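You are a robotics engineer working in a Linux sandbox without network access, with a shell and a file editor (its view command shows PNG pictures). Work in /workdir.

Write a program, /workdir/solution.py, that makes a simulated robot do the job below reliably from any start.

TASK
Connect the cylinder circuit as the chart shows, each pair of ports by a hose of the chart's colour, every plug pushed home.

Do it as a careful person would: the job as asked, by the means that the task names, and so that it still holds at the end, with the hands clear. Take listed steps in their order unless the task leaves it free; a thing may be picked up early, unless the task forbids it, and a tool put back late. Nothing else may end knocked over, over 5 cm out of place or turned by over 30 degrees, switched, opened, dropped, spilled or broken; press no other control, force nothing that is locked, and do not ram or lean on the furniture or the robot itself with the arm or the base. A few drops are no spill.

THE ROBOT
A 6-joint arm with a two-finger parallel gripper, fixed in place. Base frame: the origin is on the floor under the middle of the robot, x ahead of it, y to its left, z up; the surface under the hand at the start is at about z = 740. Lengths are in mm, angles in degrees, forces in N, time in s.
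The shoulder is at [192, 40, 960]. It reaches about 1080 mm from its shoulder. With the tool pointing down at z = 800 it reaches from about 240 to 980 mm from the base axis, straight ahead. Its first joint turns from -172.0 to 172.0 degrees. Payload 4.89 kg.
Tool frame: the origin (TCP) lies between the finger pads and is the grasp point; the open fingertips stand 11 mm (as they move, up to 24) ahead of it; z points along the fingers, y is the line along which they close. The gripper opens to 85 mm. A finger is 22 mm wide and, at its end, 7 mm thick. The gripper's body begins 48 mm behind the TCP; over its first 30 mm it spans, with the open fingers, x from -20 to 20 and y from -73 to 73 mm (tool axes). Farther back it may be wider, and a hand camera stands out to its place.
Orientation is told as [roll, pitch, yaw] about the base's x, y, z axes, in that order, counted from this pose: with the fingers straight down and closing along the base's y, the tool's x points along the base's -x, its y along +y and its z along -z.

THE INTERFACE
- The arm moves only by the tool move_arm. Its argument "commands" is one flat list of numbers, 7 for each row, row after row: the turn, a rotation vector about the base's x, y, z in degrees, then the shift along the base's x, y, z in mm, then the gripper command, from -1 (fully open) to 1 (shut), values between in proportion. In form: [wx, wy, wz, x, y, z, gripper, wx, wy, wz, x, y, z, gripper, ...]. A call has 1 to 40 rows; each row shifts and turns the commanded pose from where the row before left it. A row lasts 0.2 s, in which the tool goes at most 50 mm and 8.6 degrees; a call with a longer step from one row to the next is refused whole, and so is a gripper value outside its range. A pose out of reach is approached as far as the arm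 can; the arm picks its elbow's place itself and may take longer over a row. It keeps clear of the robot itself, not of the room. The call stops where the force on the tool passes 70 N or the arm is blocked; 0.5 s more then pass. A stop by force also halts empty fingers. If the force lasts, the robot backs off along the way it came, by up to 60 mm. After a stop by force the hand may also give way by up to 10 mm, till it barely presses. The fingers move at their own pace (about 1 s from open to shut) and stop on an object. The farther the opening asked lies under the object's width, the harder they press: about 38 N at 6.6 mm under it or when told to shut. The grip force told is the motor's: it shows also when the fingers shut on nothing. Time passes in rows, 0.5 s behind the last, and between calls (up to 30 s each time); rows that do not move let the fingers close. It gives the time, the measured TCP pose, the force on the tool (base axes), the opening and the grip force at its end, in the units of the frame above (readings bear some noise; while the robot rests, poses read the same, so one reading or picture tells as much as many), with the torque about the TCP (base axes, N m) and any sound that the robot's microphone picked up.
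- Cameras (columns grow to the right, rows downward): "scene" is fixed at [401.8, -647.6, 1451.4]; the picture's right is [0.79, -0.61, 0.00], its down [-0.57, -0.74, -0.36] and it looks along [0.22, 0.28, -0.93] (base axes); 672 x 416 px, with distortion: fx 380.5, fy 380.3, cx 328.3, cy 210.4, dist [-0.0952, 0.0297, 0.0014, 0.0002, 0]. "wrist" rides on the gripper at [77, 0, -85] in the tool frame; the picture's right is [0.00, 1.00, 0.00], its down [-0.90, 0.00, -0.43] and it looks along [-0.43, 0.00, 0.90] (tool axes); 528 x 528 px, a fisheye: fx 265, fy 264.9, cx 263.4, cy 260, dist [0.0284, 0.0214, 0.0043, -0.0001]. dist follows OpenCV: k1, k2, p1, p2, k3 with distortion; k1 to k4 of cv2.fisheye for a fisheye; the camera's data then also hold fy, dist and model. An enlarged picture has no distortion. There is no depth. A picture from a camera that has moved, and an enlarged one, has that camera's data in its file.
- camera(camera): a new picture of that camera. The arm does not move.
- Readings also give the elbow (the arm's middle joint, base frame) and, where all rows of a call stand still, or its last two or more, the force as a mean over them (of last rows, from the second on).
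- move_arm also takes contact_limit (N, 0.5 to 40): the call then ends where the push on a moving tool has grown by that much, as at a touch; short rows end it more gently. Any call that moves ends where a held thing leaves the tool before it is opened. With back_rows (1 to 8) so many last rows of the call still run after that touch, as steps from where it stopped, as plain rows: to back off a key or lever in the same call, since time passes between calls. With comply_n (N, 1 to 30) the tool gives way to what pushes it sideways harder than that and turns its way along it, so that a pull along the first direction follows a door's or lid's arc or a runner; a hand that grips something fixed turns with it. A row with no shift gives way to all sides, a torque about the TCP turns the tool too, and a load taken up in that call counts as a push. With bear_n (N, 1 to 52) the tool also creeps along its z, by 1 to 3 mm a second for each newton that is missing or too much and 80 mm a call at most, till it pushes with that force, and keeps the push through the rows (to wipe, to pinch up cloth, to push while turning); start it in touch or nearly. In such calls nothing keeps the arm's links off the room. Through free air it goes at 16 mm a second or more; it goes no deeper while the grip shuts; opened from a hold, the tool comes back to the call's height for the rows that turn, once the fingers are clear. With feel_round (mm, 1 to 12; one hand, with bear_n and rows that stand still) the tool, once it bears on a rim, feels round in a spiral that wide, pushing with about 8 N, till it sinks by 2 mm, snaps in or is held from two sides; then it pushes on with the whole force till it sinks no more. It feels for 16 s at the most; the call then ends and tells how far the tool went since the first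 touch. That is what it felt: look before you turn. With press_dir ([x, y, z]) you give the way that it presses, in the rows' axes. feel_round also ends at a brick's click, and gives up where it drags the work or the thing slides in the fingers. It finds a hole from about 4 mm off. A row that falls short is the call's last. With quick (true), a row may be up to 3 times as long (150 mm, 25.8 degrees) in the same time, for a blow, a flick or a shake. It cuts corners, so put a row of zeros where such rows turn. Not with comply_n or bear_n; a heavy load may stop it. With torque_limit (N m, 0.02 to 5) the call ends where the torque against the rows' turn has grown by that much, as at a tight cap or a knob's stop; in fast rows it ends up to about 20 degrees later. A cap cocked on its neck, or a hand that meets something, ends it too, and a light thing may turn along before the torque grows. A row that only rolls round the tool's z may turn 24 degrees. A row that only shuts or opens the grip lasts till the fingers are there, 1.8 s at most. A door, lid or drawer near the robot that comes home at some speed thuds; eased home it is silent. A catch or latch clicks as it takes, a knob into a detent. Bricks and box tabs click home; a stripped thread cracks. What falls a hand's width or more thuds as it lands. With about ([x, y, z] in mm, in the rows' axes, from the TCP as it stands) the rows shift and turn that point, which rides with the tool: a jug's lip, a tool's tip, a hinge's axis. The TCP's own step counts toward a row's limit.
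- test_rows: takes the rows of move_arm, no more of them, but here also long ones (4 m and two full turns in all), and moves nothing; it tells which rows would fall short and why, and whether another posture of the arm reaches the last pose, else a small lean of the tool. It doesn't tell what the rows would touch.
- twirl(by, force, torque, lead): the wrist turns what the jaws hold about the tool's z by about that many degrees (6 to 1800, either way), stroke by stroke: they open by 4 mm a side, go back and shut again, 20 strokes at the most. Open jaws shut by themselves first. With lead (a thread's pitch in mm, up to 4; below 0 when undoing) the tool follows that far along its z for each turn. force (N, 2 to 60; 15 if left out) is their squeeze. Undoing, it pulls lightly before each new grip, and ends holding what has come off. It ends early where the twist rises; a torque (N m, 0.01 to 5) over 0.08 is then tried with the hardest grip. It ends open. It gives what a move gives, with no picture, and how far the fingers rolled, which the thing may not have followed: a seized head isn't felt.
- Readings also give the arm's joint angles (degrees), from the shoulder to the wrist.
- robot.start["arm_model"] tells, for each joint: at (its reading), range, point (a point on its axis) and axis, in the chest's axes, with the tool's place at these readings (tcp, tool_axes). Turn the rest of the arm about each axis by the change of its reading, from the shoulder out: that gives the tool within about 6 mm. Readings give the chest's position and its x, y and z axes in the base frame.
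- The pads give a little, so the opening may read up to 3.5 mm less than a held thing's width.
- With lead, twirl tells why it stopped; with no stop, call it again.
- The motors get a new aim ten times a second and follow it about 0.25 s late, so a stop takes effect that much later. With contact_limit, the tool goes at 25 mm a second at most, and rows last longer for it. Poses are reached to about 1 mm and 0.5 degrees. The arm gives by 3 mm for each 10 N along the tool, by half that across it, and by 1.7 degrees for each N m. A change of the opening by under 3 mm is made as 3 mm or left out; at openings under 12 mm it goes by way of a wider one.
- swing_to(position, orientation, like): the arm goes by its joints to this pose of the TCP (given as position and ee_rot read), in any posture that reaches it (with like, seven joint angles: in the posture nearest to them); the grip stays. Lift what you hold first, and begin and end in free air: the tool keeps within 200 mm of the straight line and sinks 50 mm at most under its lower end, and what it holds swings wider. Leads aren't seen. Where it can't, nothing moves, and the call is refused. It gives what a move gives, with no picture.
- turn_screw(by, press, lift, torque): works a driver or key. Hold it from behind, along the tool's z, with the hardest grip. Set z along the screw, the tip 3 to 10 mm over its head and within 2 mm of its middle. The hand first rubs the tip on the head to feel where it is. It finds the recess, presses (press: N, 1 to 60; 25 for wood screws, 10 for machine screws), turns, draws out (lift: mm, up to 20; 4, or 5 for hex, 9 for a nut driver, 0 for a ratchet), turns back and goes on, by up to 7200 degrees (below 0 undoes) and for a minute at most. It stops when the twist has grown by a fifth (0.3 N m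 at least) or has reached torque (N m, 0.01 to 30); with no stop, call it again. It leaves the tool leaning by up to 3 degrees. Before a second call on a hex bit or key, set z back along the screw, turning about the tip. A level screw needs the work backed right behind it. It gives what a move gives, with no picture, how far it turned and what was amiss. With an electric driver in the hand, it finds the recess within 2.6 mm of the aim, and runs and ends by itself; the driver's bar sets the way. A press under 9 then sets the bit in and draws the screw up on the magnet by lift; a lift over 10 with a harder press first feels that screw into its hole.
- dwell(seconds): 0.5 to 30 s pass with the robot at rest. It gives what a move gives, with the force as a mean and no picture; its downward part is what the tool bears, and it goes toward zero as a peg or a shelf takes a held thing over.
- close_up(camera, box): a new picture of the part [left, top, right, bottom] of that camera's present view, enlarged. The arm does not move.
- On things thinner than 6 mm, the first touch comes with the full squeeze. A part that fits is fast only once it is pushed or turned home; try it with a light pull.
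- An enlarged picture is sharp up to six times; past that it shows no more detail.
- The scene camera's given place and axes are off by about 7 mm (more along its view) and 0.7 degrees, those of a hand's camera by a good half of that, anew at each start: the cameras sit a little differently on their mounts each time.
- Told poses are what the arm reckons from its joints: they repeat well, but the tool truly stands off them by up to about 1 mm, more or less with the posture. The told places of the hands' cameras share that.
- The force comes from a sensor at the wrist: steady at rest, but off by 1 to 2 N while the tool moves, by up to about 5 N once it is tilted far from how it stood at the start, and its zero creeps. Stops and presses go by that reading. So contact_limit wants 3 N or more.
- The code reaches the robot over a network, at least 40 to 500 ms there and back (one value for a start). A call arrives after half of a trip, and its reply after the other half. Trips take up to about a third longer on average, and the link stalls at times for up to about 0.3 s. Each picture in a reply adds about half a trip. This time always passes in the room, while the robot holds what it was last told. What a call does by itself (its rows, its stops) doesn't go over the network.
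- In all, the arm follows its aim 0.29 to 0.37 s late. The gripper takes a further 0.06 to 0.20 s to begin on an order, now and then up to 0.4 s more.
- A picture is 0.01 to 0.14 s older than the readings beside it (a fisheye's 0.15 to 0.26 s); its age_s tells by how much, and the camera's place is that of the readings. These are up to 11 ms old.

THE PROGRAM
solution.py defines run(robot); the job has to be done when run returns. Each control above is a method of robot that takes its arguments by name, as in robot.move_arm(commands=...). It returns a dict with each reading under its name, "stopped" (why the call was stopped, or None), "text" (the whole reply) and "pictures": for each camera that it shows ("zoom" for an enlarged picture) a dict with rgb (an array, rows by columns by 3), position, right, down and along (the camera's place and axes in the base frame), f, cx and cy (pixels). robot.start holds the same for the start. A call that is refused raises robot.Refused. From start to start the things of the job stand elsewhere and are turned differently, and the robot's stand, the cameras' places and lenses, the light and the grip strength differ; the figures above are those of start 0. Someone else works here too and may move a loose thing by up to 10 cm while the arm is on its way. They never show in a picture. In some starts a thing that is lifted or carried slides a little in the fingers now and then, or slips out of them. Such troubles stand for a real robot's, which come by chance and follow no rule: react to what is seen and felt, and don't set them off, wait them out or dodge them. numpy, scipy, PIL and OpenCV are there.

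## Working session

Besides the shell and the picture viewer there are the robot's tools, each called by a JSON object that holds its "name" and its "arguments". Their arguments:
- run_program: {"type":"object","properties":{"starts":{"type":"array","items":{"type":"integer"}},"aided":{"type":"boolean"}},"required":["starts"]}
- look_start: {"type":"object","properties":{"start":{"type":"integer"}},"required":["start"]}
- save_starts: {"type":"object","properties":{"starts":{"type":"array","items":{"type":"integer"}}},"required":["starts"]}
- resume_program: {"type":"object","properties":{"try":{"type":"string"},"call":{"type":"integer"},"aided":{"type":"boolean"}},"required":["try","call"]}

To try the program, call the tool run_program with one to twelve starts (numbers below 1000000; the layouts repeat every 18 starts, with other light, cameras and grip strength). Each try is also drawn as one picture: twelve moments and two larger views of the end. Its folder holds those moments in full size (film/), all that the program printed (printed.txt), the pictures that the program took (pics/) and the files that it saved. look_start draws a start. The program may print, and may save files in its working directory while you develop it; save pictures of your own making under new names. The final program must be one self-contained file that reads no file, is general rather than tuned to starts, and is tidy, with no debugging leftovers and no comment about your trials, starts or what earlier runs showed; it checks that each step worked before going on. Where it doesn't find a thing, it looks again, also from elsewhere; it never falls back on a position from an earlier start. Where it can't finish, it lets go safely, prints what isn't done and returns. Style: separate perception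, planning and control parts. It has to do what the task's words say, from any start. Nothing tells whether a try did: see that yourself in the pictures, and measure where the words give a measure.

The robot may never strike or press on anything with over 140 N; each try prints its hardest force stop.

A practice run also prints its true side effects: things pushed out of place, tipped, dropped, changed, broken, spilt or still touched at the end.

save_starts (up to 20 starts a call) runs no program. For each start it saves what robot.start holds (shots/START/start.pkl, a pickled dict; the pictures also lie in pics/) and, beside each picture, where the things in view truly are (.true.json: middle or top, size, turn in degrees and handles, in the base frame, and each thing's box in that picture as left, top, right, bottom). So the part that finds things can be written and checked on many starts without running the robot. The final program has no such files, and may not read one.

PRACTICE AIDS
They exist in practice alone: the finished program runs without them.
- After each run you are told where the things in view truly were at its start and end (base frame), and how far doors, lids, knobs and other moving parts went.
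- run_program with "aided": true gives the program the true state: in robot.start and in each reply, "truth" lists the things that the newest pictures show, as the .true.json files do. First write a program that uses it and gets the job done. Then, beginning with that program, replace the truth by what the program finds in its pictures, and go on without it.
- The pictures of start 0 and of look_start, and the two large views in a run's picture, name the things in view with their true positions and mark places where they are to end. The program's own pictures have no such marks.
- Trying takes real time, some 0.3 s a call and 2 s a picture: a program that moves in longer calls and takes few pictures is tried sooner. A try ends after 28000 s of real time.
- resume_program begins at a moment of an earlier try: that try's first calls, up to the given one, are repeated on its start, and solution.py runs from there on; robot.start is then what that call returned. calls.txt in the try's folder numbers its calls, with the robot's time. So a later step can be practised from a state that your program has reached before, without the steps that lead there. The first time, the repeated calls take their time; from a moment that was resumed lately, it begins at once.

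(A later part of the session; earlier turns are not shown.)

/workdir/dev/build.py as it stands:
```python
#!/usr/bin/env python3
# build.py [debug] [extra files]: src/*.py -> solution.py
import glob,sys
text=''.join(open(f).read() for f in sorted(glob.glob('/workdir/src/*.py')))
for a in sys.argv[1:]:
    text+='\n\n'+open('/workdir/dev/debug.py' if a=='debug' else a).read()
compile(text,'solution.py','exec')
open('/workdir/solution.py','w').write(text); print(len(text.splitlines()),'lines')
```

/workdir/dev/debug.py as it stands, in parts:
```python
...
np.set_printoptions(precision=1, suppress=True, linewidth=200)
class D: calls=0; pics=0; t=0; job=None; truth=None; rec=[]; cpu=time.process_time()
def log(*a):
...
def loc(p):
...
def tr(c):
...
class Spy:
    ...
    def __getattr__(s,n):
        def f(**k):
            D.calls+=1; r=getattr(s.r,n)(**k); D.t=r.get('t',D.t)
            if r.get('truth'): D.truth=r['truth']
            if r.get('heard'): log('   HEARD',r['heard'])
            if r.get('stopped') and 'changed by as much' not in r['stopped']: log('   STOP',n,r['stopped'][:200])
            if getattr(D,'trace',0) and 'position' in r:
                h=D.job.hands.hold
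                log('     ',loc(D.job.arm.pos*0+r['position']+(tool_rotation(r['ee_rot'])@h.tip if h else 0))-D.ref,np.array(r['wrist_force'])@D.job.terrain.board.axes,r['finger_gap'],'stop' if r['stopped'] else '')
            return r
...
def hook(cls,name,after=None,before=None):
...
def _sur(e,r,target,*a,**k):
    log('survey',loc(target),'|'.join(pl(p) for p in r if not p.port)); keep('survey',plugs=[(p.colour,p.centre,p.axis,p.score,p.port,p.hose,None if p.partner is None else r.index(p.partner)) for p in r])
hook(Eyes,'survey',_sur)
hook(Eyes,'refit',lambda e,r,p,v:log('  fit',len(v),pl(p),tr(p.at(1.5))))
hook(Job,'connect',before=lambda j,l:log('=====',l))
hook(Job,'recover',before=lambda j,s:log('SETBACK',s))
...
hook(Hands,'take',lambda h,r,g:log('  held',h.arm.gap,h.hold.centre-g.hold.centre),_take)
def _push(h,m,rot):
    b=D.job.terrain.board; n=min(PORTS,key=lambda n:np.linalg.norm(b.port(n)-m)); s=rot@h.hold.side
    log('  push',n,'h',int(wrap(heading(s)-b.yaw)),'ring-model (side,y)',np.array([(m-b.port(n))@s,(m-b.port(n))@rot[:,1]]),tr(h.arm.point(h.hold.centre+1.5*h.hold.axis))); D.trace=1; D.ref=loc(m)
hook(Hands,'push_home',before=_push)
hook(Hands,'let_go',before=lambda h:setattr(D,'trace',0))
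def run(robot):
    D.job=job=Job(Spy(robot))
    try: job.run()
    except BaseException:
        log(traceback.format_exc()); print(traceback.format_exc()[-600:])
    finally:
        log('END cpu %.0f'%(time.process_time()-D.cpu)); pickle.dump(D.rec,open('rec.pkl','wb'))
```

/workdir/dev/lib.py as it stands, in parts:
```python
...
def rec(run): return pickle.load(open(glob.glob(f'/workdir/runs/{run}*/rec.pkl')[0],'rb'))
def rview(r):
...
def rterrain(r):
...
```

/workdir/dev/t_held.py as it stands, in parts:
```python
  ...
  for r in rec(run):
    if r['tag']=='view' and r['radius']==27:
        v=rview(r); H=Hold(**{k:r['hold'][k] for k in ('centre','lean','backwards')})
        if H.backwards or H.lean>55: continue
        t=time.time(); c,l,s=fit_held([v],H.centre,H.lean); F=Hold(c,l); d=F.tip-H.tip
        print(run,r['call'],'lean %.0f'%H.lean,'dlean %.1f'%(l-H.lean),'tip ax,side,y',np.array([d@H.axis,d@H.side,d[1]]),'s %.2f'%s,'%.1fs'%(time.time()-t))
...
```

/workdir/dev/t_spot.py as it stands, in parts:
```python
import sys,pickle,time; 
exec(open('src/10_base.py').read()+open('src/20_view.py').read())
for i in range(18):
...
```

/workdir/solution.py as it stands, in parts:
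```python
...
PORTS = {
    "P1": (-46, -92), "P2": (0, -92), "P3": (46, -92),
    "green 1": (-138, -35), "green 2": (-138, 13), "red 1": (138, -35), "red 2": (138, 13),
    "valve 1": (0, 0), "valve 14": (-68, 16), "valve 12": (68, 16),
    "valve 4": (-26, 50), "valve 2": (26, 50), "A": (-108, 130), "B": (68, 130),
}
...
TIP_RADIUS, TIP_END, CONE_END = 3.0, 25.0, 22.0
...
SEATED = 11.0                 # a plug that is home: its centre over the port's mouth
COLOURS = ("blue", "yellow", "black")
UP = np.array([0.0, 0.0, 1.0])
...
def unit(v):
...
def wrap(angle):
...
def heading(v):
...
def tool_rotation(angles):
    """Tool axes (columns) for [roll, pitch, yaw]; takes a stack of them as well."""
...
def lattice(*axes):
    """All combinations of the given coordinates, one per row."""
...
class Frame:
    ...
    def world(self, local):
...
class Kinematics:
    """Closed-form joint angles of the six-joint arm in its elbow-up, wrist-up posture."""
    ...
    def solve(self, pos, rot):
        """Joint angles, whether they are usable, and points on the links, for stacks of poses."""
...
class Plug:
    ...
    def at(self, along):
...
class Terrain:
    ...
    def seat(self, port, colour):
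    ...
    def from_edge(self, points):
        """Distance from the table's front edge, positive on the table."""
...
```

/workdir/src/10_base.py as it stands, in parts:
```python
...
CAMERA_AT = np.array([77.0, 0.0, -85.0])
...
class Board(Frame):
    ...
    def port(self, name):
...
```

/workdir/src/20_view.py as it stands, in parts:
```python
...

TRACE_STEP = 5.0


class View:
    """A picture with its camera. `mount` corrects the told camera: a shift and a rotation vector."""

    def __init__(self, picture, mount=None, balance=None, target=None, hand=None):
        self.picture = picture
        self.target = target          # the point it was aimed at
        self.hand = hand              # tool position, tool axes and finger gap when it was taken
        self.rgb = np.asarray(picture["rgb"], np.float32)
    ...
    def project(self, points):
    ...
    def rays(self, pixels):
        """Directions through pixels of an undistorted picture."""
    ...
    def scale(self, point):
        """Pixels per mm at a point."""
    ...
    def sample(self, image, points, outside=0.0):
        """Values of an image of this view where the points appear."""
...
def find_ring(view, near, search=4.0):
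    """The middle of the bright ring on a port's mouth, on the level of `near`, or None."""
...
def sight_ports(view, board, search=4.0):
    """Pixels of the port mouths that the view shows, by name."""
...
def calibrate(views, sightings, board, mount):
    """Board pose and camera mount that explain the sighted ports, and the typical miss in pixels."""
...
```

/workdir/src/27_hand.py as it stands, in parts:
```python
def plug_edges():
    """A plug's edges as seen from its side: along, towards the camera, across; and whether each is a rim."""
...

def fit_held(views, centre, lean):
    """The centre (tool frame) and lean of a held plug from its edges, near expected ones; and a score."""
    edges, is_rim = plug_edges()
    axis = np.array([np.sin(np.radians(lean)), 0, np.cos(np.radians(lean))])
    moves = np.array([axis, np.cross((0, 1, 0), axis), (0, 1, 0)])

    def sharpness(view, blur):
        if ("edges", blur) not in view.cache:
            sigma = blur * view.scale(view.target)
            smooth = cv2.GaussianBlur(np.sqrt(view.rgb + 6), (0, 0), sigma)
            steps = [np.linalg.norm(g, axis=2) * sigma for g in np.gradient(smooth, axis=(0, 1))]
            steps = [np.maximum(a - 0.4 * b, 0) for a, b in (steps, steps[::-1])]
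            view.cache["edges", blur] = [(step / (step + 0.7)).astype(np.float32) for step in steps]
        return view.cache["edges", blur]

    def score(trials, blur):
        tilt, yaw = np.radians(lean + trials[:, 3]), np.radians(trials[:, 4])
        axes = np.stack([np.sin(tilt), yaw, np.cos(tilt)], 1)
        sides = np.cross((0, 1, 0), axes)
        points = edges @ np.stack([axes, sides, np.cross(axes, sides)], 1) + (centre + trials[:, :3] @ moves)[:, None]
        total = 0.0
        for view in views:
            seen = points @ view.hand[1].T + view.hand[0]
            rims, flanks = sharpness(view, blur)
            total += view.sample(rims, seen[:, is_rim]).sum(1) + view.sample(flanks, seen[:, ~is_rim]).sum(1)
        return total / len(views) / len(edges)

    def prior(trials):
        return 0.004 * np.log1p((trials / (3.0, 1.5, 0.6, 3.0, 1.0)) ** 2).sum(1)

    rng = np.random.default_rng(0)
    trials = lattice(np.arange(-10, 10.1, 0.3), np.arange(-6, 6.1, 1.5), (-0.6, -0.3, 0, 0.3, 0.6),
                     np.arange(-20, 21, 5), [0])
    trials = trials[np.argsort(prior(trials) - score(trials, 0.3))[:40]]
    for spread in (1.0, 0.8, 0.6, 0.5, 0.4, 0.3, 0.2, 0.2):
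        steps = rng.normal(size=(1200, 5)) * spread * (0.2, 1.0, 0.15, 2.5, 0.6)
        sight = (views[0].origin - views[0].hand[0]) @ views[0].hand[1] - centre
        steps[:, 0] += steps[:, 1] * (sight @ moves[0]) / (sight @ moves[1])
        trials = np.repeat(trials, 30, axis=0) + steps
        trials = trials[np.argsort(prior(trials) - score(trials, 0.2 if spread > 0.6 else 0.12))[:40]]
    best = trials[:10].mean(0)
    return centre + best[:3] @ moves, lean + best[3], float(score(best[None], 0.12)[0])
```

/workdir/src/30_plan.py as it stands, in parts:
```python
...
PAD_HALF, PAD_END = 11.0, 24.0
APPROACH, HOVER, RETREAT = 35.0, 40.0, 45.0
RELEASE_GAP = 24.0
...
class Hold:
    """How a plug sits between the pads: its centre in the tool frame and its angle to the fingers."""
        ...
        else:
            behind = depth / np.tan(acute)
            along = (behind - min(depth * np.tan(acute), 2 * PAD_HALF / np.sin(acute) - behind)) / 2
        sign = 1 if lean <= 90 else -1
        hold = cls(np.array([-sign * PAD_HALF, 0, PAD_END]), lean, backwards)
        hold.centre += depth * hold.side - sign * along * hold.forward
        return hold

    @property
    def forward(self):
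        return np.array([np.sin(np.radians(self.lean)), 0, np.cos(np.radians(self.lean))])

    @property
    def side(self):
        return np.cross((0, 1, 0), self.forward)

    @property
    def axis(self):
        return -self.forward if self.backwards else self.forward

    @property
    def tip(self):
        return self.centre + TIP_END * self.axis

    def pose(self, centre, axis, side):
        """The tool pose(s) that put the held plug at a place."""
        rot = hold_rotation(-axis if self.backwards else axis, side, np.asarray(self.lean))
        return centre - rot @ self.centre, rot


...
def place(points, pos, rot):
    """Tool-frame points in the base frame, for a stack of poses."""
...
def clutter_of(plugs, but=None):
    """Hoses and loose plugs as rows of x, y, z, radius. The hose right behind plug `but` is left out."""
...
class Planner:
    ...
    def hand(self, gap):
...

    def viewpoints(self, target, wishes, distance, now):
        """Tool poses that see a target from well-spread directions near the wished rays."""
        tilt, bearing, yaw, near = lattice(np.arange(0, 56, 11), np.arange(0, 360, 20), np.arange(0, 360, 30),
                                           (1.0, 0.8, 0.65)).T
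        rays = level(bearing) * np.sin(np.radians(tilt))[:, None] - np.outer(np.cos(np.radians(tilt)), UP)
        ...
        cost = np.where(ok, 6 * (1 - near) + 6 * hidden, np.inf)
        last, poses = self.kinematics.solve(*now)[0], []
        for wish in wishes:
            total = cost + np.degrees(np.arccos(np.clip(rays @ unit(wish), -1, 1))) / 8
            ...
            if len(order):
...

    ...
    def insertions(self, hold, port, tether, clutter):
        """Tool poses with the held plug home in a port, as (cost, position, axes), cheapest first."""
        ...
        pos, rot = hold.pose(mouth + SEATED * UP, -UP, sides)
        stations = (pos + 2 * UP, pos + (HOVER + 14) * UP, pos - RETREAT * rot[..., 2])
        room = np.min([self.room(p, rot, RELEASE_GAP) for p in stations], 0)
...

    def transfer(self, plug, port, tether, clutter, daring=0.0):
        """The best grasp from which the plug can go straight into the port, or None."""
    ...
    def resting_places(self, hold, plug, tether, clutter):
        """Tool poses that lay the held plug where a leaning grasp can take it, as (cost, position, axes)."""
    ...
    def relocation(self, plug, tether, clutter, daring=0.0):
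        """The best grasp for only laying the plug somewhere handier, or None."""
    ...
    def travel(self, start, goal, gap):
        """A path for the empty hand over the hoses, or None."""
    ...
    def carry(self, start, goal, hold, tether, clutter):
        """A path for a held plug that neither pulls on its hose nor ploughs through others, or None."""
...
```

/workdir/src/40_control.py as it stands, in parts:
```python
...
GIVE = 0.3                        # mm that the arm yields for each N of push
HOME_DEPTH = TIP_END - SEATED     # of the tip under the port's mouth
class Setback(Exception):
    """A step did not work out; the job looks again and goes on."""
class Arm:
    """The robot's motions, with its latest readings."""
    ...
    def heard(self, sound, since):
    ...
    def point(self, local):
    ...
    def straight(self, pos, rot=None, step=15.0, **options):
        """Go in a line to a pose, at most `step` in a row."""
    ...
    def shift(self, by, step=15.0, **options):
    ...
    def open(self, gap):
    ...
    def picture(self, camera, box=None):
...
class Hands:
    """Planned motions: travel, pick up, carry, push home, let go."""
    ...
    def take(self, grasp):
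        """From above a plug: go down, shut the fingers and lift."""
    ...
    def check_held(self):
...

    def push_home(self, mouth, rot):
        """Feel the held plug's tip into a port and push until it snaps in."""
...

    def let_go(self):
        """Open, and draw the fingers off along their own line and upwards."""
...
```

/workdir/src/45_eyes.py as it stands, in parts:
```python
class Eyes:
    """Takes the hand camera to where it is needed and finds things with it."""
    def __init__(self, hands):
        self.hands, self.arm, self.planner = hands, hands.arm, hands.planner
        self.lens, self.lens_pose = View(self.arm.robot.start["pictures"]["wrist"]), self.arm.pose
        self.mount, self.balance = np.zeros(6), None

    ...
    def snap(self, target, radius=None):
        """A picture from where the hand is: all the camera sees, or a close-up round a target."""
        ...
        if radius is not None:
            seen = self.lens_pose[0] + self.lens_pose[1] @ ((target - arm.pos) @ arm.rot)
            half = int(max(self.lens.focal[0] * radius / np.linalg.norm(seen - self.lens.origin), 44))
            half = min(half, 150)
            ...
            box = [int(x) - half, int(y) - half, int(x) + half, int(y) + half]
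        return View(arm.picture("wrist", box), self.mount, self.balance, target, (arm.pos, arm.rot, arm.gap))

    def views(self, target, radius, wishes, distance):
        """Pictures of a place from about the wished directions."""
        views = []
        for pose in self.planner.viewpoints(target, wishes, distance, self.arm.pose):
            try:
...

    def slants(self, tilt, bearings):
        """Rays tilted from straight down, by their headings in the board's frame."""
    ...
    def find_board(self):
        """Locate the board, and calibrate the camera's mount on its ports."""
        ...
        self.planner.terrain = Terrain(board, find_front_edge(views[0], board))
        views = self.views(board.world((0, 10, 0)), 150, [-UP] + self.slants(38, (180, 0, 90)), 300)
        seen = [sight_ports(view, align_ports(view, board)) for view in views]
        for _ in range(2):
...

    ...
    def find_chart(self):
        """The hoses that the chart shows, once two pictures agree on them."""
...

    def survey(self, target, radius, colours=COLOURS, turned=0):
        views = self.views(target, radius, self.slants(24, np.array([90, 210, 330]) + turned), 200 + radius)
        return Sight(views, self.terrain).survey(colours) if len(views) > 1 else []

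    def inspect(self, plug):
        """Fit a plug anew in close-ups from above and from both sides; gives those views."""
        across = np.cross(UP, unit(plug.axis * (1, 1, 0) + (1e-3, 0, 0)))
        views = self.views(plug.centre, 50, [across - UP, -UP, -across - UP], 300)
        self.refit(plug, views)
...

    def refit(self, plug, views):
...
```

View /workdir/dev/o.png

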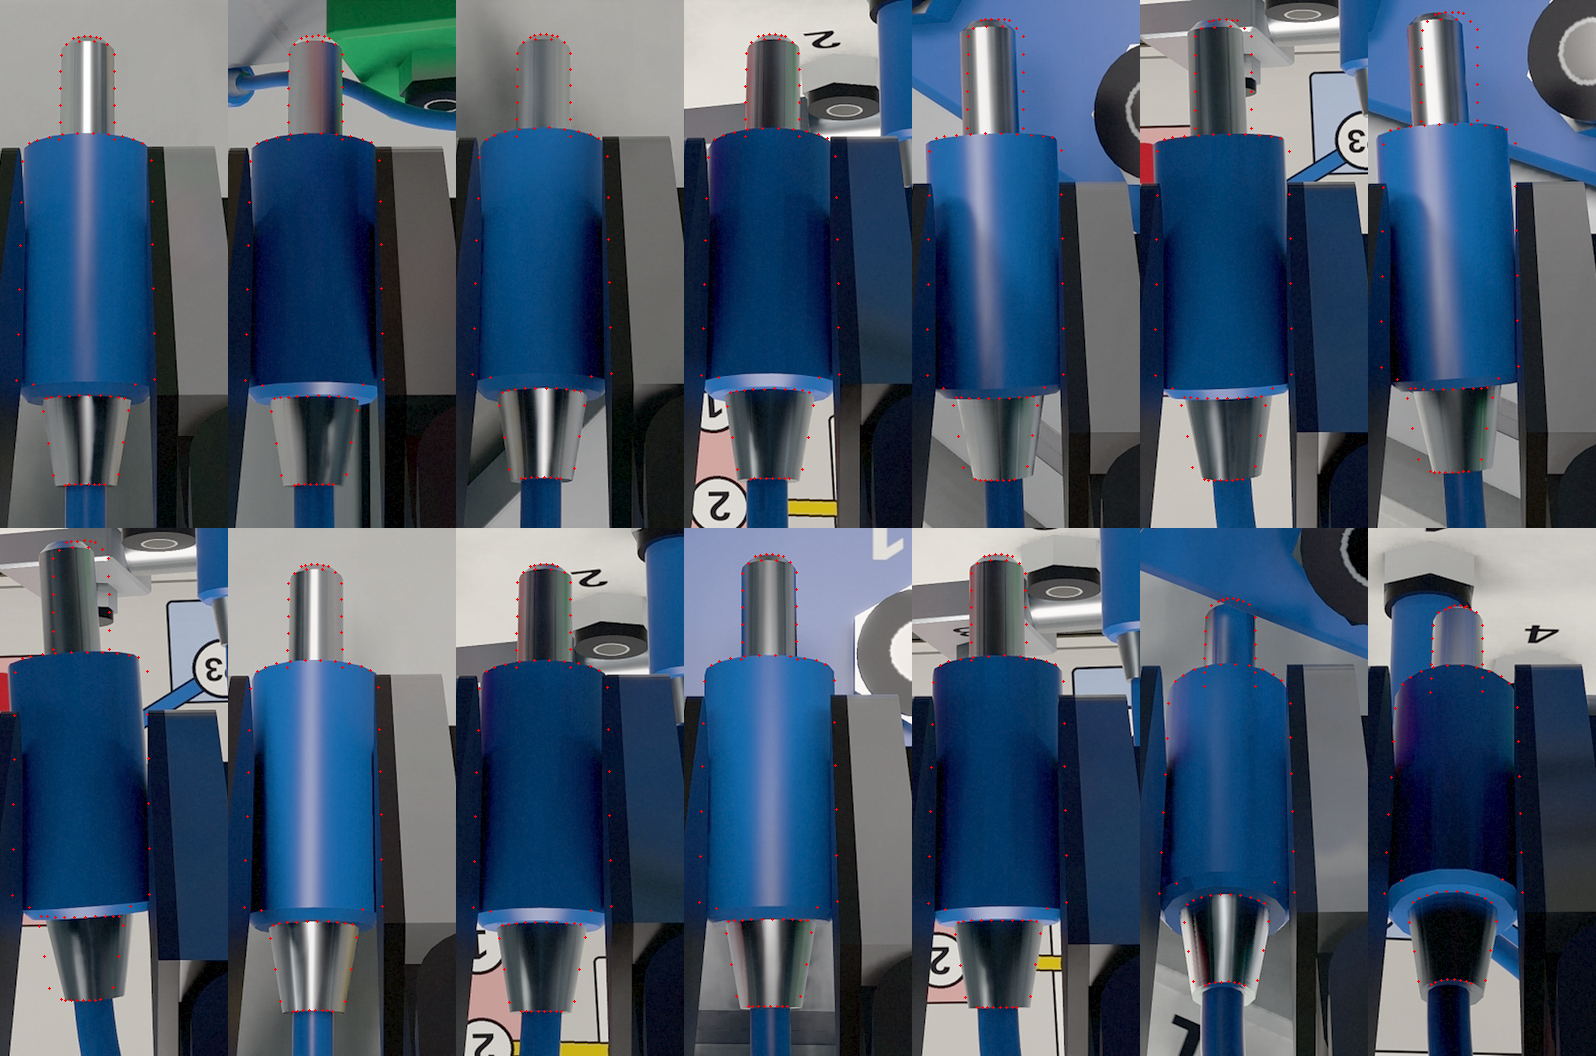

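```bash
cd /workdir && cat > /tmp/t.py <<'EOF'
exec(open('/workdir/dev/lib.py').read())
for r in [r for r in rec('008') if r['tag']=='view'][:46]:
    p=r['view']['pic']; pos,rot,gap=r['view']['hand']
    A=rot.T@np.array([p[k] for k in ('right','down','along')]).T
    N=np.array([[0,1,0],[-.9033,0,-.429],[-.429,0,.9033]]).T
    print(r['call'],r['radius'],(np.array(p['position'])-pos)@rot,Rotation.from_matrix(A@N.T).as_rotvec(degrees=True),'g',-rot[2],p.get('age_s'))
print(p['position'],p['right'])
EOF
python3 /tmp/t.py
```

```text
4 None [ 76.53   0.29 -85.43] [-0.03 -0.06 -0.07] g [-0.17 -0.    0.99] 0.178
6 150 [ 76.45   0.21 -85.64] [ 0.04  0.02 -0.06] g [-0.17  0.01  0.99] 0.182
8 150 [ 76.19   0.85 -85.2 ] [ 0.05  0.07 -0.05] g [ 0.28 -0.34  0.9 ] 0.173
10 150 [ 77.25  -0.07 -85.58] [ 0.02 -0.02 -0.05] g [-0.54  0.37  0.76] 0.203
12 150 [ 76.41   0.61 -85.6 ] [-0.01 -0.05 -0.09] g [0.38 0.09 0.92] 0.189
14 205 [ 76.34   0.21 -85.22] [ 0.03 -0.04 -0.14] g [0.56 0.11 0.82] 0.205
16 205 [ 76.5    0.08 -85.25] [ 0.   -0.06 -0.12] g [0.48 0.33 0.81] 0.186
18 235 [ 76.39   0.38 -85.14] [ 0.05 -0.04 -0.04] g [0.13 0.23 0.96] 0.173
20 235 [ 77.01   1.16 -85.25] [0.1  0.01 0.  ] g [-0.14 -0.37  0.92] 0.196
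22 235 [ 77.01  -0.35 -85.67] [ 0.   -0.12 -0.04] g [ 0.08 -0.28  0.96] 0.193
24 235 [ 76.56   0.33 -84.96] [ 0.02 -0.09 -0.06] g [0.21 0.07 0.98] 0.192
26 235 [ 76.26   0.49 -85.42] [ 0.02  0.02 -0.01] g [ 0.09 -0.28  0.95] 0.192
28 235 [ 77.35   0.14 -85.54] [ 0.05 -0.11 -0.04] g [-0.39  0.29  0.87] 0.178
30 190 [ 76.53   0.11 -85.44] [-0.   -0.04 -0.13] g [0.13 0.24 0.96] 0.192
32 190 [ 77.44   0.83 -85.65] [ 0.1   0.01 -0.06] g [-0.33 -0.33  0.88] 0.202
34 190 [ 77.22   0.09 -85.64] [-0.01 -0.16 -0.05] g [0.02 0.03 1.  ] 0.188
36 50 [ 76.24   0.13 -85.42] [ 0.01 -0.04 -0.1 ] g [0.48 0.33 0.81] 0.187
38 50 [ 77.53   0.43 -85.26] [ 0.09 -0.12 -0.08] g [-0.17 -0.    0.99] 0.174
40 50 [ 76.88  -0.99 -85.03] [-0.04 -0.19  0.  ] g [0.15 0.46 0.88] 0.196
43 35 [ 77.2    0.16 -85.42] [ 0.05 -0.06 -0.08] g [-0.76  0.12  0.64] 0.188
48 27 [ 77.3    0.12 -85.55] [ 0.07  0.03 -0.04] g [-0.76  0.12  0.64] 0.177
50 27 [ 75.84   0.32 -84.93] [-0.04  0.01 -0.08] g [0.64 0.01 0.77] 0.191
51 25 [ 75.84   0.32 -84.93] [-0.04  0.02 -0.08] g [0.64 0.01 0.77] 0.194
62 200 [ 76.6   -0.2  -85.23] [-0.04 -0.09 -0.03] g [0.04 0.32 0.95] 0.177
64 200 [ 76.18  -0.31 -85.45] [-0.03 -0.03 -0.02] g [ 0.17 -0.18  0.97] 0.178
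66 200 [ 76.85   0.17 -85.74] [ 0.08 -0.03 -0.08] g [-0.33  0.33  0.88] 0.186
68 50 [ 75.91  -0.26 -85.48] [-0.11  0.04 -0.05] g [ 0.53 -0.22  0.82] 0.184
70 50 [ 77.1    0.4  -85.54] [ 0.03 -0.02 -0.07] g [-0.17  0.01  0.99] 0.196
72 50 [ 76.48  -0.16 -85.45] [ 0.02 -0.14 -0.12] g [0.42 0.42 0.8 ] 0.196
75 35 [ 77.49   0.15 -85.43] [ 0.06 -0.08 -0.08] g [-0.46 -0.4   0.79] 0.181
81 27 [ 77.36   0.28 -85.56] [ 0.03 -0.08 -0.11] g [-0.46 -0.4   0.79] 0.182
83 27 [ 76.45   0.56 -85.3 ] [ 0.05 -0.08 -0.08] g [ 0.64 -0.    0.77] 0.195
84 25 [ 76.45   0.56 -85.3 ] [ 0.05 -0.08 -0.08] g [ 0.64 -0.    0.77] 0.178
109 200 [ 77.68   0.47 -85.59] [ 0.08 -0.12 -0.05] g [-0.38 -0.29  0.88] 0.174
111 200 [ 77.    -0.39 -85.39] [ 0.06 -0.2  -0.07] g [0.09 0.28 0.96] 0.184
113 200 [ 76.96   0.06 -85.38] [ 0.03 -0.04 -0.05] g [0.19 0.13 0.97] 0.193
115 50 [ 76.81  -0.34 -85.83] [ 0.05 -0.08 -0.08] g [0.15 0.64 0.76] 0.175
117 50 [ 77.12   0.06 -85.44] [ 0.07 -0.09 -0.11] g [-0.17  0.    0.99] 0.189
119 50 [ 76.39   0.85 -85.04] [-0.01  0.04  0.03] g [ 0.05 -0.68  0.74] 0.205
122 35 [ 77.55  -0.51 -85.66] [ 0.04 -0.09 -0.01] g [-0.54  0.42  0.73] 0.192
127 27 [ 77.25  -0.04 -85.38] [ 0.15 -0.09 -0.08] g [-0.54  0.42  0.73] 0.198
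129 27 [ 76.21   0.42 -85.54] [-0.03 -0.05 -0.13] g [0.77 0.   0.64] 0.205
130 25 [ 76.21   0.42 -85.54] [-0.03 -0.04 -0.13] g [0.77 0.   0.64] 0.199
155 200 [ 77.96   0.3  -85.18] [ 0.1  -0.13 -0.09] g [-0.52 -0.07  0.85] 0.184
157 200 [ 77.11   0.02 -85.77] [ 0.06 -0.09 -0.04] g [-0.21  0.37  0.9 ] 0.185
159 200 [ 76.92   0.35 -85.48] [ 0.07 -0.06 -0.12] g [ 0.2  -0.13  0.97] 0.205
[ 400.1 -213.3 1156.9] [0.84 0.53 0.12]
```

```bash
cd /workdir && cat > /tmp/t.py <<'EOF'
exec(open('/workdir/dev/lib.py').read())
Rr=[r for r in rec('008') if r['tag']=='view' and r['radius']]
T=rterrain(Rr[-1]); V=[];S=[]
for r in Rr:
    r['mount']=Rr[-1]['mount']; v=rview(r); s=sight_ports(v,T.board,3)
    if s and r['radius']!=27: V.append(v); S.append(s)
print(len(V),[len(s) for s in S])
N=np.array([[0,1,0],[-.9033,0,-.429],[-.429,0,.9033]]).T
told=[dict(v.picture) for v in V]
for k in (0,1,-1,2):
    for v,p in zip(V,told):
        pos,rot,_=v.hand; A=np.array([p[x] for x in ('right','down','along')]).T
        dp=pos+rot@CAMERA_AT-p['position']; dr=Rotation.from_matrix(rot@N@A.T).as_rotvec()
        B=Rotation.from_rotvec(k*dr).as_matrix()@A
        v.picture=dict(p,position=p['position']+k*dp,right=B[:,0],down=B[:,1],along=B[:,2])
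    b,m,miss=calibrate(V,S,T.board,Rr[-1]['mount'])
    e=[np.linalg.norm(np.median(v.project([b.port(n) for n in s])-list(s.values()),0))/v.scale(b.origin) for v,s in zip(V,S)]
    print(k,b,m,'miss %.2f'%miss,'per view mm: median %.2f  80%% %.2f'%(np.median(e),np.percentile(e,80)))
EOF
python3 /tmp/t.py
```

```text
51 [13, 14, 13, 14, 2, 2, 6, 5, 13, 6, 7, 4, 1, 8, 10, 13, 1, 10, 11, 11, 2, 1, 2, 1, 13, 13, 13, 2, 1, 2, 1, 12, 10, 11, 7, 8, 2, 2, 2, 1, 10, 12, 13, 1, 1, 10, 12, 13, 2, 1, 2]
0 Board(origin=array([ 539.51, -327.33,  789.44]), yaw=np.float64(-134.985431298592)) [ 3.21 -0.84  0.17  0.02  0.07  0.65] miss 0.19 per view mm: median 0.28  80% 0.44
1 Board(origin=array([ 539.57, -327.51,  788.5 ]), yaw=np.float64(-135.04383914923193)) [ 3.99 -0.75  0.65 -0.03 -0.05  0.59] miss 0.16 per view mm: median 0.23  80% 0.38
-1 Board(origin=array([ 539.46, -327.14,  790.42]), yaw=np.float64(-134.9336908439139)) [ 2.51 -0.8  -0.27  0.09  0.18  0.7 ] miss 0.36 per view mm: median 0.54  80% 0.85
2 Board(origin=array([ 539.59, -327.67,  787.6 ]), yaw=np.float64(-135.10446375990892)) [ 4.85 -0.57  1.13 -0.06 -0.18  0.54] miss 0.30 per view mm: median 0.41  80% 0.70
```

```bash
cd /workdir && python3 - <<'EOF'
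p='src/27_hand.py'; s=open(p).read()
s=s.replace('''def fit_held(views, centre, lean):
    """The centre (tool frame) and lean of a held plug from its edges, near expected ones; and a score."""''','''def fit_held(view, centre, lean):
    """The tip (tool frame) and lean of a held plug from its edges, near an expected hold; and a score."""''')
s=s.replace('''    def sharpness(view, blur):''','''    def sharpness(blur):''')
s=s.replace('''    def score(trials, blur):
        tilt, yaw = np.radians(lean + trials[:, 3]), np.radians(trials[:, 4])
        axes = np.stack([np.sin(tilt), yaw, np.cos(tilt)], 1)
        sides = np.cross((0, 1, 0), axes)
        points = edges @ np.stack([axes, sides, np.cross(axes, sides)], 1) + (centre + trials[:, :3] @ moves)[:, None]
        total = 0.0
        for view in views:
            seen = points @ view.hand[1].T + view.hand[0]
            rims, flanks = sharpness(view, blur)
            total += view.sample(rims, seen[:, is_rim]).sum(1) + view.sample(flanks, seen[:, ~is_rim]).sum(1)
        return total / len(views) / len(edges)

    def prior(trials):
        return 0.004 * np.log1p((trials / (3.0, 1.5, 0.6, 3.0, 1.0)) ** 2).sum(1)
''','''    def placed(points, trials):
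        tilt, skew = np.radians(lean + trials[:, 3]), np.radians(trials[:, 4])
        axes = np.stack([np.sin(tilt), skew, np.cos(tilt)], 1)
        sides = np.cross((0, 1, 0), axes)
        return points @ np.stack([axes, sides, np.cross(axes, sides)], 1) + (centre + trials[:, :3] @ moves)[:, None]

    def score(trials, blur):
        seen = placed(edges, trials) @ rot.T + pos
        rims, flanks = sharpness(blur)
        total = view.sample(rims, seen[:, is_rim]).sum(1) + view.sample(flanks, seen[:, ~is_rim]).sum(1)
        return total / len(edges)

    def best_of(trials, blur, count):
        prior = 0.004 * np.log1p((trials / (3.0, 1.5, 0.6, 3.0, 2.0)) ** 2).sum(1)
        return trials[np.argsort(prior - score(trials, blur))[:count]]
''')
i=s.index('    rng = np.random.default_rng(0)')
s=s[:i]+'''    rng = np.random.default_rng(0)
    trials = lattice(np.arange(-10, 10.1, 0.3), np.arange(-6, 6.1, 1.5), [0], np.arange(-25, 26, 5), [0])
    trials = best_of(trials, 0.3, 100)[:, None] + lattice([0], [0], np.arange(-1, 1.1, 0.25), [0], np.arange(-5, 6))
    trials = best_of(trials.reshape(-1, 5), 0.2, 40)
    sight = moves @ ((view.origin - pos) @ rot - centre)
    for spread in (1.0, 0.8, 0.6, 0.5, 0.4, 0.3, 0.2, 0.2):
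        steps = rng.normal(size=(1200, 5)) * spread * (0.2, 1.0, 0.15, 2.5, 0.7)
        steps[:, 0] += steps[:, 1] * sight[0] / sight[1]
        trials = best_of(np.repeat(trials, 30, axis=0) + steps, 0.2 if spread > 0.6 else 0.12, 40)
    best = trials[:10].mean(0, keepdims=True)
    return placed(np.array([(TIP_END, 0, 0)]), best)[0, 0], lean + best[0, 3], float(score(best, 0.12)[0])
'''
s=s.replace("    edges, is_rim = plug_edges()\n","    (edges, is_rim), (pos, rot, _) = plug_edges(), view.hand\n")
open(p,'w').write(s)

p='src/30_plan.py'; s=open(p).read()
s=s.replace('''    def pose(self, centre, axis, side):''','''    @property
    def pushable(self):
        """Whether the plug can go home before the pads meet the port's collar."""
        corner, lean = np.array([-PAD_HALF, 0, PAD_END]) - self.centre, np.radians(self.lean)
        edge = corner @ self.axis + min((7.8 - corner @ self.side) * np.tan(lean), 2 * PAD_HALF * np.sin(lean))
        return not self.backwards and 20 < self.lean < 60 and edge < SEATED

    def pose(self, centre, axis, side):''')
s=s.replace('''    def viewpoints(self, target, wishes, distance, now):
        """Tool poses that see a target from well-spread directions near the wished rays."""''','''    def viewpoints(self, target, wishes, distance, now, facing=None):
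        """Tool poses that see a target from well-spread directions near the wished rays (and hand yaw)."""''')
s=s.replace('''        last, poses = self.kinematics.solve(*now)[0], []
''','''        if facing is not None:
            cost += np.abs(wrap(yaw - facing)) / 15
        last, poses = self.kinematics.solve(*now)[0], []
''')
s=s.replace("APPROACH, HOVER, RETREAT = 35.0, 40.0, 45.0","APPROACH, HOVER, RETREAT = 35.0, 50.0, 45.0").replace("(HOVER + 14)","HOVER")
open(p,'w').write(s)

p='src/40_control.py'; s=open(p).read()
i=s.index('    def push_home('); j=s.index('    def let_go(')
s=s[:i]+'''    def push_home(self, mouth, side, offsets):
        """Try the held plug's tip at offsets from a port's mouth; where it sinks in, push until it snaps."""
        arm, tip, since = self.arm, self.hold.tip, len(self.arm.sounds)
        rot = self.hold.pose(mouth, -UP, side)[1]

        def depth():
            return mouth[2] - arm.point(tip)[2]

        for ahead, aside in offsets:
            aim = mouth + ahead * side + aside * rot[:, 1] - rot @ tip
            arm.straight(aim + 7 * UP, rot, 9, rest=1, contact_limit=8)
            self.check_held()
            free = arm.force[2]
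            arm.straight(aim - 7 * UP, rot, 1.5, contact_limit=12)
            if depth() > 2.8:
                arm.shift((depth() - HOME_DEPTH - 2) * UP, 1.5, contact_limit=24)
                for _ in range(7):
                    if arm.heard("snap", since) or arm.force[2] - free > 28:
                        break
                    arm.shift(-1.8 * UP, rest=1)
                if arm.heard("snap", since):
                    arm.shift(GIVE * max(arm.force[2] - free - 3, 0) * UP)
                    return True
            arm.shift((max(depth(), 0) + GIVE * max(arm.force[2] - free, 0) + 5) * UP, 5)
        return False

    def put_down(self, plug, tether, clutter):
        """Lay the held plug on the table, where it is easy to take; gives the place."""
        options = self.planner.resting_places(self.hold, plug, tether, clutter)
        pos, rot = self.carry([(pos + APPROACH * UP, rot) for _, pos, rot in options], tether, clutter)
        self.arm.straight(pos - (APPROACH - 10) * UP, rot, 6)
        self.arm.straight(pos - APPROACH * UP, rot, 2, contact_limit=4)
        return self.arm.point(self.hold.centre)

'''+s[j:]
open(p,'w').write(s)

p='src/45_eyes.py'; s=open(p).read()
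s=s.replace('''        self.lens, self.lens_pose = View(self.arm.robot.start["pictures"]["wrist"]), self.arm.pose
''','''        first = self.arm.robot.start["pictures"]["wrist"]
        self.lens = View(moved(first, -self.arm.pos @ self.arm.rot, self.arm.rot.T))    # in the tool frame
''')
s=s.replace('''            seen = self.lens_pose[0] + self.lens_pose[1] @ ((target - arm.pos) @ arm.rot)
''','''            seen = (target - arm.pos) @ arm.rot
''')
s=s.replace('''        return View(arm.picture("wrist", box), self.mount, self.balance, target, (arm.pos, arm.rot, arm.gap))
''','''        picture = dict(arm.picture("wrist", box), **{key: self.lens.picture[key] for key in CAMERA_KEYS})
        return View(moved(picture, *arm.pose), self.mount, self.balance, target, (*arm.pose, arm.gap))
''')
s=s.replace('''    def views(self, target, radius, wishes, distance):''','''    def views(self, target, radius, wishes, distance, facing=None):''').replace("wishes, distance, self.arm.pose)","wishes, distance, self.arm.pose, facing)")
s=s.replace('''        views = self.views(board.world((0, 10, 0)), 150, [-UP] + self.slants(38, (180, 0, 90)), 300)
''','''        middle = board.world((0, 10, 0))
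        views = self.views(middle, 150, [-UP] + self.slants(38, [180]), 290, board.yaw + 180)
        views += self.views(middle, 150, self.slants(38, [90]), 290, board.yaw + 90)
        views += self.views(middle, 150, self.slants(38, [0]) + [-UP], 290, board.yaw)
''')
s=s.replace("[across - UP, -UP, -across - UP]","[across - UP, -across - UP]")
s+='''
    def check_hold(self):
        """Measure how the plug really sits in the fingers."""
        hold = self.hands.hold
        tip, lean, score = fit_held(self.snap(self.arm.point(hold.centre + 2 * hold.axis), 29), hold.centre, hold.lean)
        if score > 0.3:
            hold.lean = lean
            hold.centre = tip - TIP_END * hold.axis

    def find_mouth(self, port):
        """Where a port is, seen from just over it if nothing hides it."""
        mouth = self.terrain.board.port(port)
        ring = find_ring(self.snap(mouth, 22), mouth, 2.5)
        return mouth if ring is None else ring

    def open_ports(self):
        """The ports whose mouths can be seen."""
        board = self.terrain.board
        views = self.views(board.world((0, 15, 0)), 165, [-UP] + self.slants(30, (45, 135)), 340)
        return {port for view in views for port in sight_ports(view, board, 2.0)}
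'''
open(p,'w').write(s)

p='src/20_view.py'; s=open(p).read()
s=s.replace('''TRACE_STEP = 5.0

''','''TRACE_STEP = 5.0
CAMERA_KEYS = ("position", "right", "down", "along")


def moved(picture, pos, rot):
    """A picture with its camera turned by `rot` and then shifted by `pos`."""
    camera = {key: rot @ picture[key] for key in CAMERA_KEYS}
    return {**picture, **camera, "position": camera["position"] + pos}

''')
open(p,'w').write(s)
EOF
cat > src/50_job.py <<'EOF'


# =============================================================================
# The job
# =============================================================================

PROBES = (((0, 0), (1.6, 0), (-1.6, 0)),
          ((0, 0), (0.8, 1.4), (-0.8, -1.4), (-0.8, 1.4), (0.8, -1.4), (3, 0), (-3, 0)))


class Job:
    def __init__(self, robot):
        self.arm = Arm(robot)
        self.planner = Planner(Kinematics(robot.start), None)
        self.hands = Hands(self.arm, self.planner)
        self.eyes = Eyes(self.hands)
        self.links = []
        self.whereabouts = {}         # link -> where its hose, or its loose end, was last seen
        self.reviewed = 0             # the sounds up to here are dealt with

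    @property
    def terrain(self):
        return self.planner.terrain

    def run(self):
        self.arm.open(RELEASE_GAP)
        self.eyes.find_board()
        self.links = working_order(self.eyes.find_chart())
        self.take_stock([(-300, 40), (300, 40)])
        for _ in range(3):
            for link in self.links:
                self.connect(link)
            self.review()
            if not self.missing():
                break

    def missing(self):
        return [link for link in self.links if len(self.done(link)) < 2]

    def done(self, link):
        return [port for port in link[:2] if port in self.terrain.seated]

    def review(self):
        """Forget plugs that have come out again."""
        self.reviewed = len(self.arm.sounds)
        for port in self.eyes.open_ports():
            self.terrain.seat(port, None)

    def take_stock(self, places):
        """Share the hoses that lie about out among the links that are not begun."""
        board, hoses = self.terrain.board, []
        for u, v in places:
            for plug in self.eyes.survey(board.world((u, v, -45)), 240):
                if not plug.port and not (plug.partner and plug.partner.port):
                    middle = plug.hose.mean(0) if plug.partner else plug.at(-60)
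                    apart = 15 if plug.partner else 90
                    if all(colour != plug.colour or np.linalg.norm(middle - m) > apart for colour, m in hoses):
                        hoses.append((plug.colour, middle))
        self.whereabouts.update(share_out(board, [link for link in self.links if not self.done(link)], hoses))

    def connect(self, link):
        failures = 0
        while failures < 7 and len(self.done(link)) < 2:
            try:
                plugs, ends = (self.find_loose_end if self.done(link) else self.find_hose)(link, failures)
                failures += 0 if self.fit(link, plugs, ends, failures) else 0.5
            except Setback as setback:
                failures += 1
                self.recover(setback)
            if self.arm.heard("pop", self.reviewed):
                self.review()

    def recover(self, setback):
        self.hands.let_go()

    def find_hose(self, link, failures):
        """All plugs seen round a link's hose, and that hose's own, the one nearer the table's edge first."""
        colour = link[2]
        if link not in self.whereabouts:
            self.take_stock([(u, v) for u in (-300, 300) for v in (-60, 160)])
        target = self.whereabouts.pop(link, None)
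        plugs = [] if target is None else self.eyes.survey(target, 170, 40 * failures)
        ends = [p for p in plugs if p.colour == colour and not p.port and not (p.partner and p.partner.port)]
        if not ends:
            raise Setback(f"no {colour} hose is found")
        plug = min(ends, key=lambda p: np.linalg.norm((p.hose.mean(0) if p.partner else p.at(-60)) - target))
        self.whereabouts[link] = plug.hose.mean(0) if plug.partner else plug.at(-60)
        return plugs, sorted(filter(None, (plug, plug.partner)), key=lambda p: self.terrain.from_edge(p.centre))

    def find_loose_end(self, link, failures):
        """All plugs seen round a half-connected hose, and its loose one."""
        colour, port = link[2], self.done(link)[0]
        mouth = self.terrain.board.port(port)
        target = 0.45 * mouth + 0.55 * self.whereabouts.get(link, mouth)
        plugs = self.eyes.survey(target, 200, 40 * failures)
        seated = next(p for p in plugs if p.port == port)
        if seated.partner is None or seated.partner.port:
            if len(seated.hose):
                self.whereabouts[link] = seated.hose[-1]
            raise Setback(f"the other end of the {colour} hose is not found")
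        self.whereabouts[link] = seated.partner.centre
        return plugs, [seated.partner]

    def fit(self, link, plugs, ends, failures):
        """Take one of the ends and plug it in, or else lay it somewhere handier; gives which it was."""
        planner, hands, eyes = self.planner, self.hands, self.eyes
        port = next(port for port in link[:2] if port not in self.done(link))

        def tether(end):
            return end.partner.at(-CONE_END) if end.partner else end.at(-80)

        plug = next((p for p in ends if planner.transfer(p, port, tether(p), clutter_of(plugs, p))), ends[0])
        views = eyes.inspect(plug)
        clutter = clutter_of(plugs, plug)
        direct = planner.transfer(plug, port, tether(plug), clutter, failures)
        grasp = direct or planner.relocation(plug, tether(plug), clutter, failures)
        if grasp is None:
            raise Setback("the plug cannot be gripped")
        self.arm.open(grasp.gap)
        hands.travel(grasp.above, grasp.rot)
        expected = plug.centre
        eyes.refit(plug, views + [eyes.snap(plug.centre, 35)])
        grasp.pos = grasp.pos + plug.centre - expected
        hands.take(grasp)
        clutter = clutter_of([p for p in plugs if p not in (plug, plug.partner)])
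        seated = direct is not None and self.plug_in(port, tether(plug), clutter)
        if seated:
            self.terrain.seat(port, plug.colour)
            self.whereabouts[link] = tether(plug)
        else:
            self.whereabouts[link] = hands.put_down(plug, tether(plug), clutter)
        hands.let_go()
        return seated

    def plug_in(self, port, tether, clutter):
        """Bring the held plug to a port and push it home; gives whether it snapped in."""
        hands, eyes = self.hands, self.eyes
        eyes.check_hold()
        for offsets in PROBES:
            options = self.planner.insertions(hands.hold, port, tether, clutter) if hands.hold.pushable else []
            if not options:
                break
            _, rot = hands.carry([(pos + HOVER * UP, rot) for _, pos, rot in options], tether, clutter)
            side = unit(rot @ hands.hold.side * (1, 1, 0))
            eyes.check_hold()
            if hands.hold.pushable and hands.push_home(eyes.find_mouth(port), side, offsets):
                return True
        return False


def working_order(links):
    """Inner hoses first, and of each hose the port nearer a side of the board first."""
    def outward(port):
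        u, v = PORTS[port]
        return abs(u) + 0.1 * v

    links = [(*sorted(link[:2], key=outward, reverse=True), link[2]) for link in links]
    return sorted(links, key=lambda link: (abs(PORTS[link[0]][0]) > 40, -PORTS[link[0]][1] - PORTS[link[1]][1]))


def share_out(board, links, hoses):
    """For each link the middle of a hose of its colour, so that all in all they lie near their ports."""
    cost = np.array([[np.sum((middle - board.port(link[0])) ** 2) + 1e7 * (colour != link[2])
                      for colour, middle in hoses] for link in links]).reshape(len(links), len(hoses))
    return {links[i]: hoses[j][1] for i, j in zip(*linear_sum_assignment(cost)) if cost[i, j] < 1e7}


def run(robot):
    Job(robot).run()
EOF
python3 - <<'EOF'
p='/workdir/src/45_eyes.py'; s=open(p).read()
s=s.replace("def survey(self, target, radius, colours=COLOURS, turned=0):","def survey(self, target, radius, turned=0):").replace(".survey(colours) if",".survey() if")
open(p,'w').write(s)
p='/workdir/dev/debug.py'; s=open(p).read()
i=s.index('def _push(h,m,rot):'); j=s.index("hook(Hands,'push_home'")
s=s[:i]+'''def _push(h,m,s,o):
    b=D.job.terrain.board; n=min(PORTS,key=lambda n:np.linalg.norm(b.port(n)-m)); y=np.cross(s,UP)
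    log('  push',n,'h',int(wrap(heading(s)-b.yaw)),'ring-model',np.array([(m-b.port(n))@s,(m-b.port(n))@y]),tr(h.arm.point(h.hold.centre+2.5*h.hold.axis))); D.trace=1; D.ref=m; D.ax=np.array([s,y,UP]).T
_fh=fit_held
def fit_held(v,c,l):
    t,l2,s=_fh(v,c,l); H=Hold(c,l); d=t-H.tip; log('  hold lean %.1f'%l2,'dtip',np.array([d@H.axis,d@H.side,d[1]]),'s%.2f'%s); return t,l2,s
hook(Hands,'put_down',lambda h,r,*a:log('  PUT DOWN at',loc(r)))
hook(Eyes,'open_ports',lambda e,r:log('review: open',sorted(r),'LOST',[p for p in r if p in e.terrain.seated]))
'''+s[j:]
s=s.replace("hook(Hands,'push_home',before=_push)","hook(Hands,'push_home',lambda *a:setattr(D,'trace',0),_push)")
s=s.replace("""log('     ',loc(D.job.arm.pos*0+r['position']+(tool_rotation(r['ee_rot'])@h.tip if h else 0))-D.ref,np.array(r['wrist_force'])@D.job.terrain.board.axes,""","""log('     ',(r['position']+tool_rotation(r['ee_rot'])@h.tip-D.ref)@D.ax,np.array(r['wrist_force'])@D.ax,""")
s=s.replace("tr(p.at(1.5))","tr(p.at(2.5))").replace("for p in r if not p.port))","for p in r if not p.port and (D.link is None or p.colour==D.link[2])))")
s=s.replace("class D: ","class D: link=None; ").replace("before=lambda j,l:log('=====',l))","before=lambda j,l:(setattr(D,'link',l),len(j.done(l))<2 and log('=====',l)))")
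s=s.replace("log('END cpu %.0f'%(time.process_time()-D.cpu));","log('END cpu %.0f'%(time.process_time()-D.cpu),'missing',job.missing());")
open(p,'w').write(s)
p='/workdir/dev/t_held.py'; s=open(p).read()
s=s.replace("r['radius']==27","r['radius'] in (27,29)").replace("c,l,s=fit_held([v],H.centre,H.lean); F=Hold(c,l);","tip,l,s=fit_held(v,H.centre,H.lean); F=Hold(tip,l); c=F.centre=tip-26*F.axis;")
open(p,'w').write(s)
EOF
python3 dev/t_held.py 008 && python3 dev/build.py debug && python3 -m pyflakes solution.py 2>&1 | head
```

```text
008 48 lean 40 dlean 0.5 tip ax,side,y [-0.65 -0.65 -0.31] s 0.52 0.2s
008 50 lean 40 dlean 0.7 tip ax,side,y [-1.15 -2.09  0.16] s 0.55 0.2s
008 81 lean 40 dlean -1.9 tip ax,side,y [-0.58 -1.2  -0.08] s 0.49 0.2s
008 83 lean 40 dlean -1.5 tip ax,side,y [-0.95 -2.06  0.4 ] s 0.58 0.2s
008 127 lean 50 dlean 2.5 tip ax,side,y [-0.24  1.31 -1.76] s 0.58 0.2s
008 129 lean 50 dlean 2.8 tip ax,side,y [-1.06  0.72 -0.87] s 0.60 0.2s
008 173 lean 50 dlean 0.9 tip ax,side,y [ 0.47  0.76 -2.65] s 0.56 0.2s
008 175 lean 50 dlean 0.8 tip ax,side,y [-0.33 -0.02 -1.94] s 0.59 0.2s
008 219 lean 40 dlean -0.4 tip ax,side,y [ 0.28 -1.24 -0.62] s 0.56 0.2s
008 221 lean 40 dlean 0.1 tip ax,side,y [-1.09 -1.25  0.29] s 0.58 0.2s
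008 264 lean 45 dlean -1.3 tip ax,side,y [ 0.07 -0.95 -0.36] s 0.54 0.2s
008 266 lean 45 dlean -1.5 tip ax,side,y [-1.02 -1.66  0.07] s 0.59 0.2s
008 310 lean 35 dlean -11.4 tip ax,side,y [ -0.04 -10.97  -0.33] s 0.46 0.2s
008 312 lean 35 dlean -15.5 tip ax,side,y [ -1.78 -10.85  -0.1 ] s 0.53 0.2s
1661 lines
python3.13: No module named pyflakes
```

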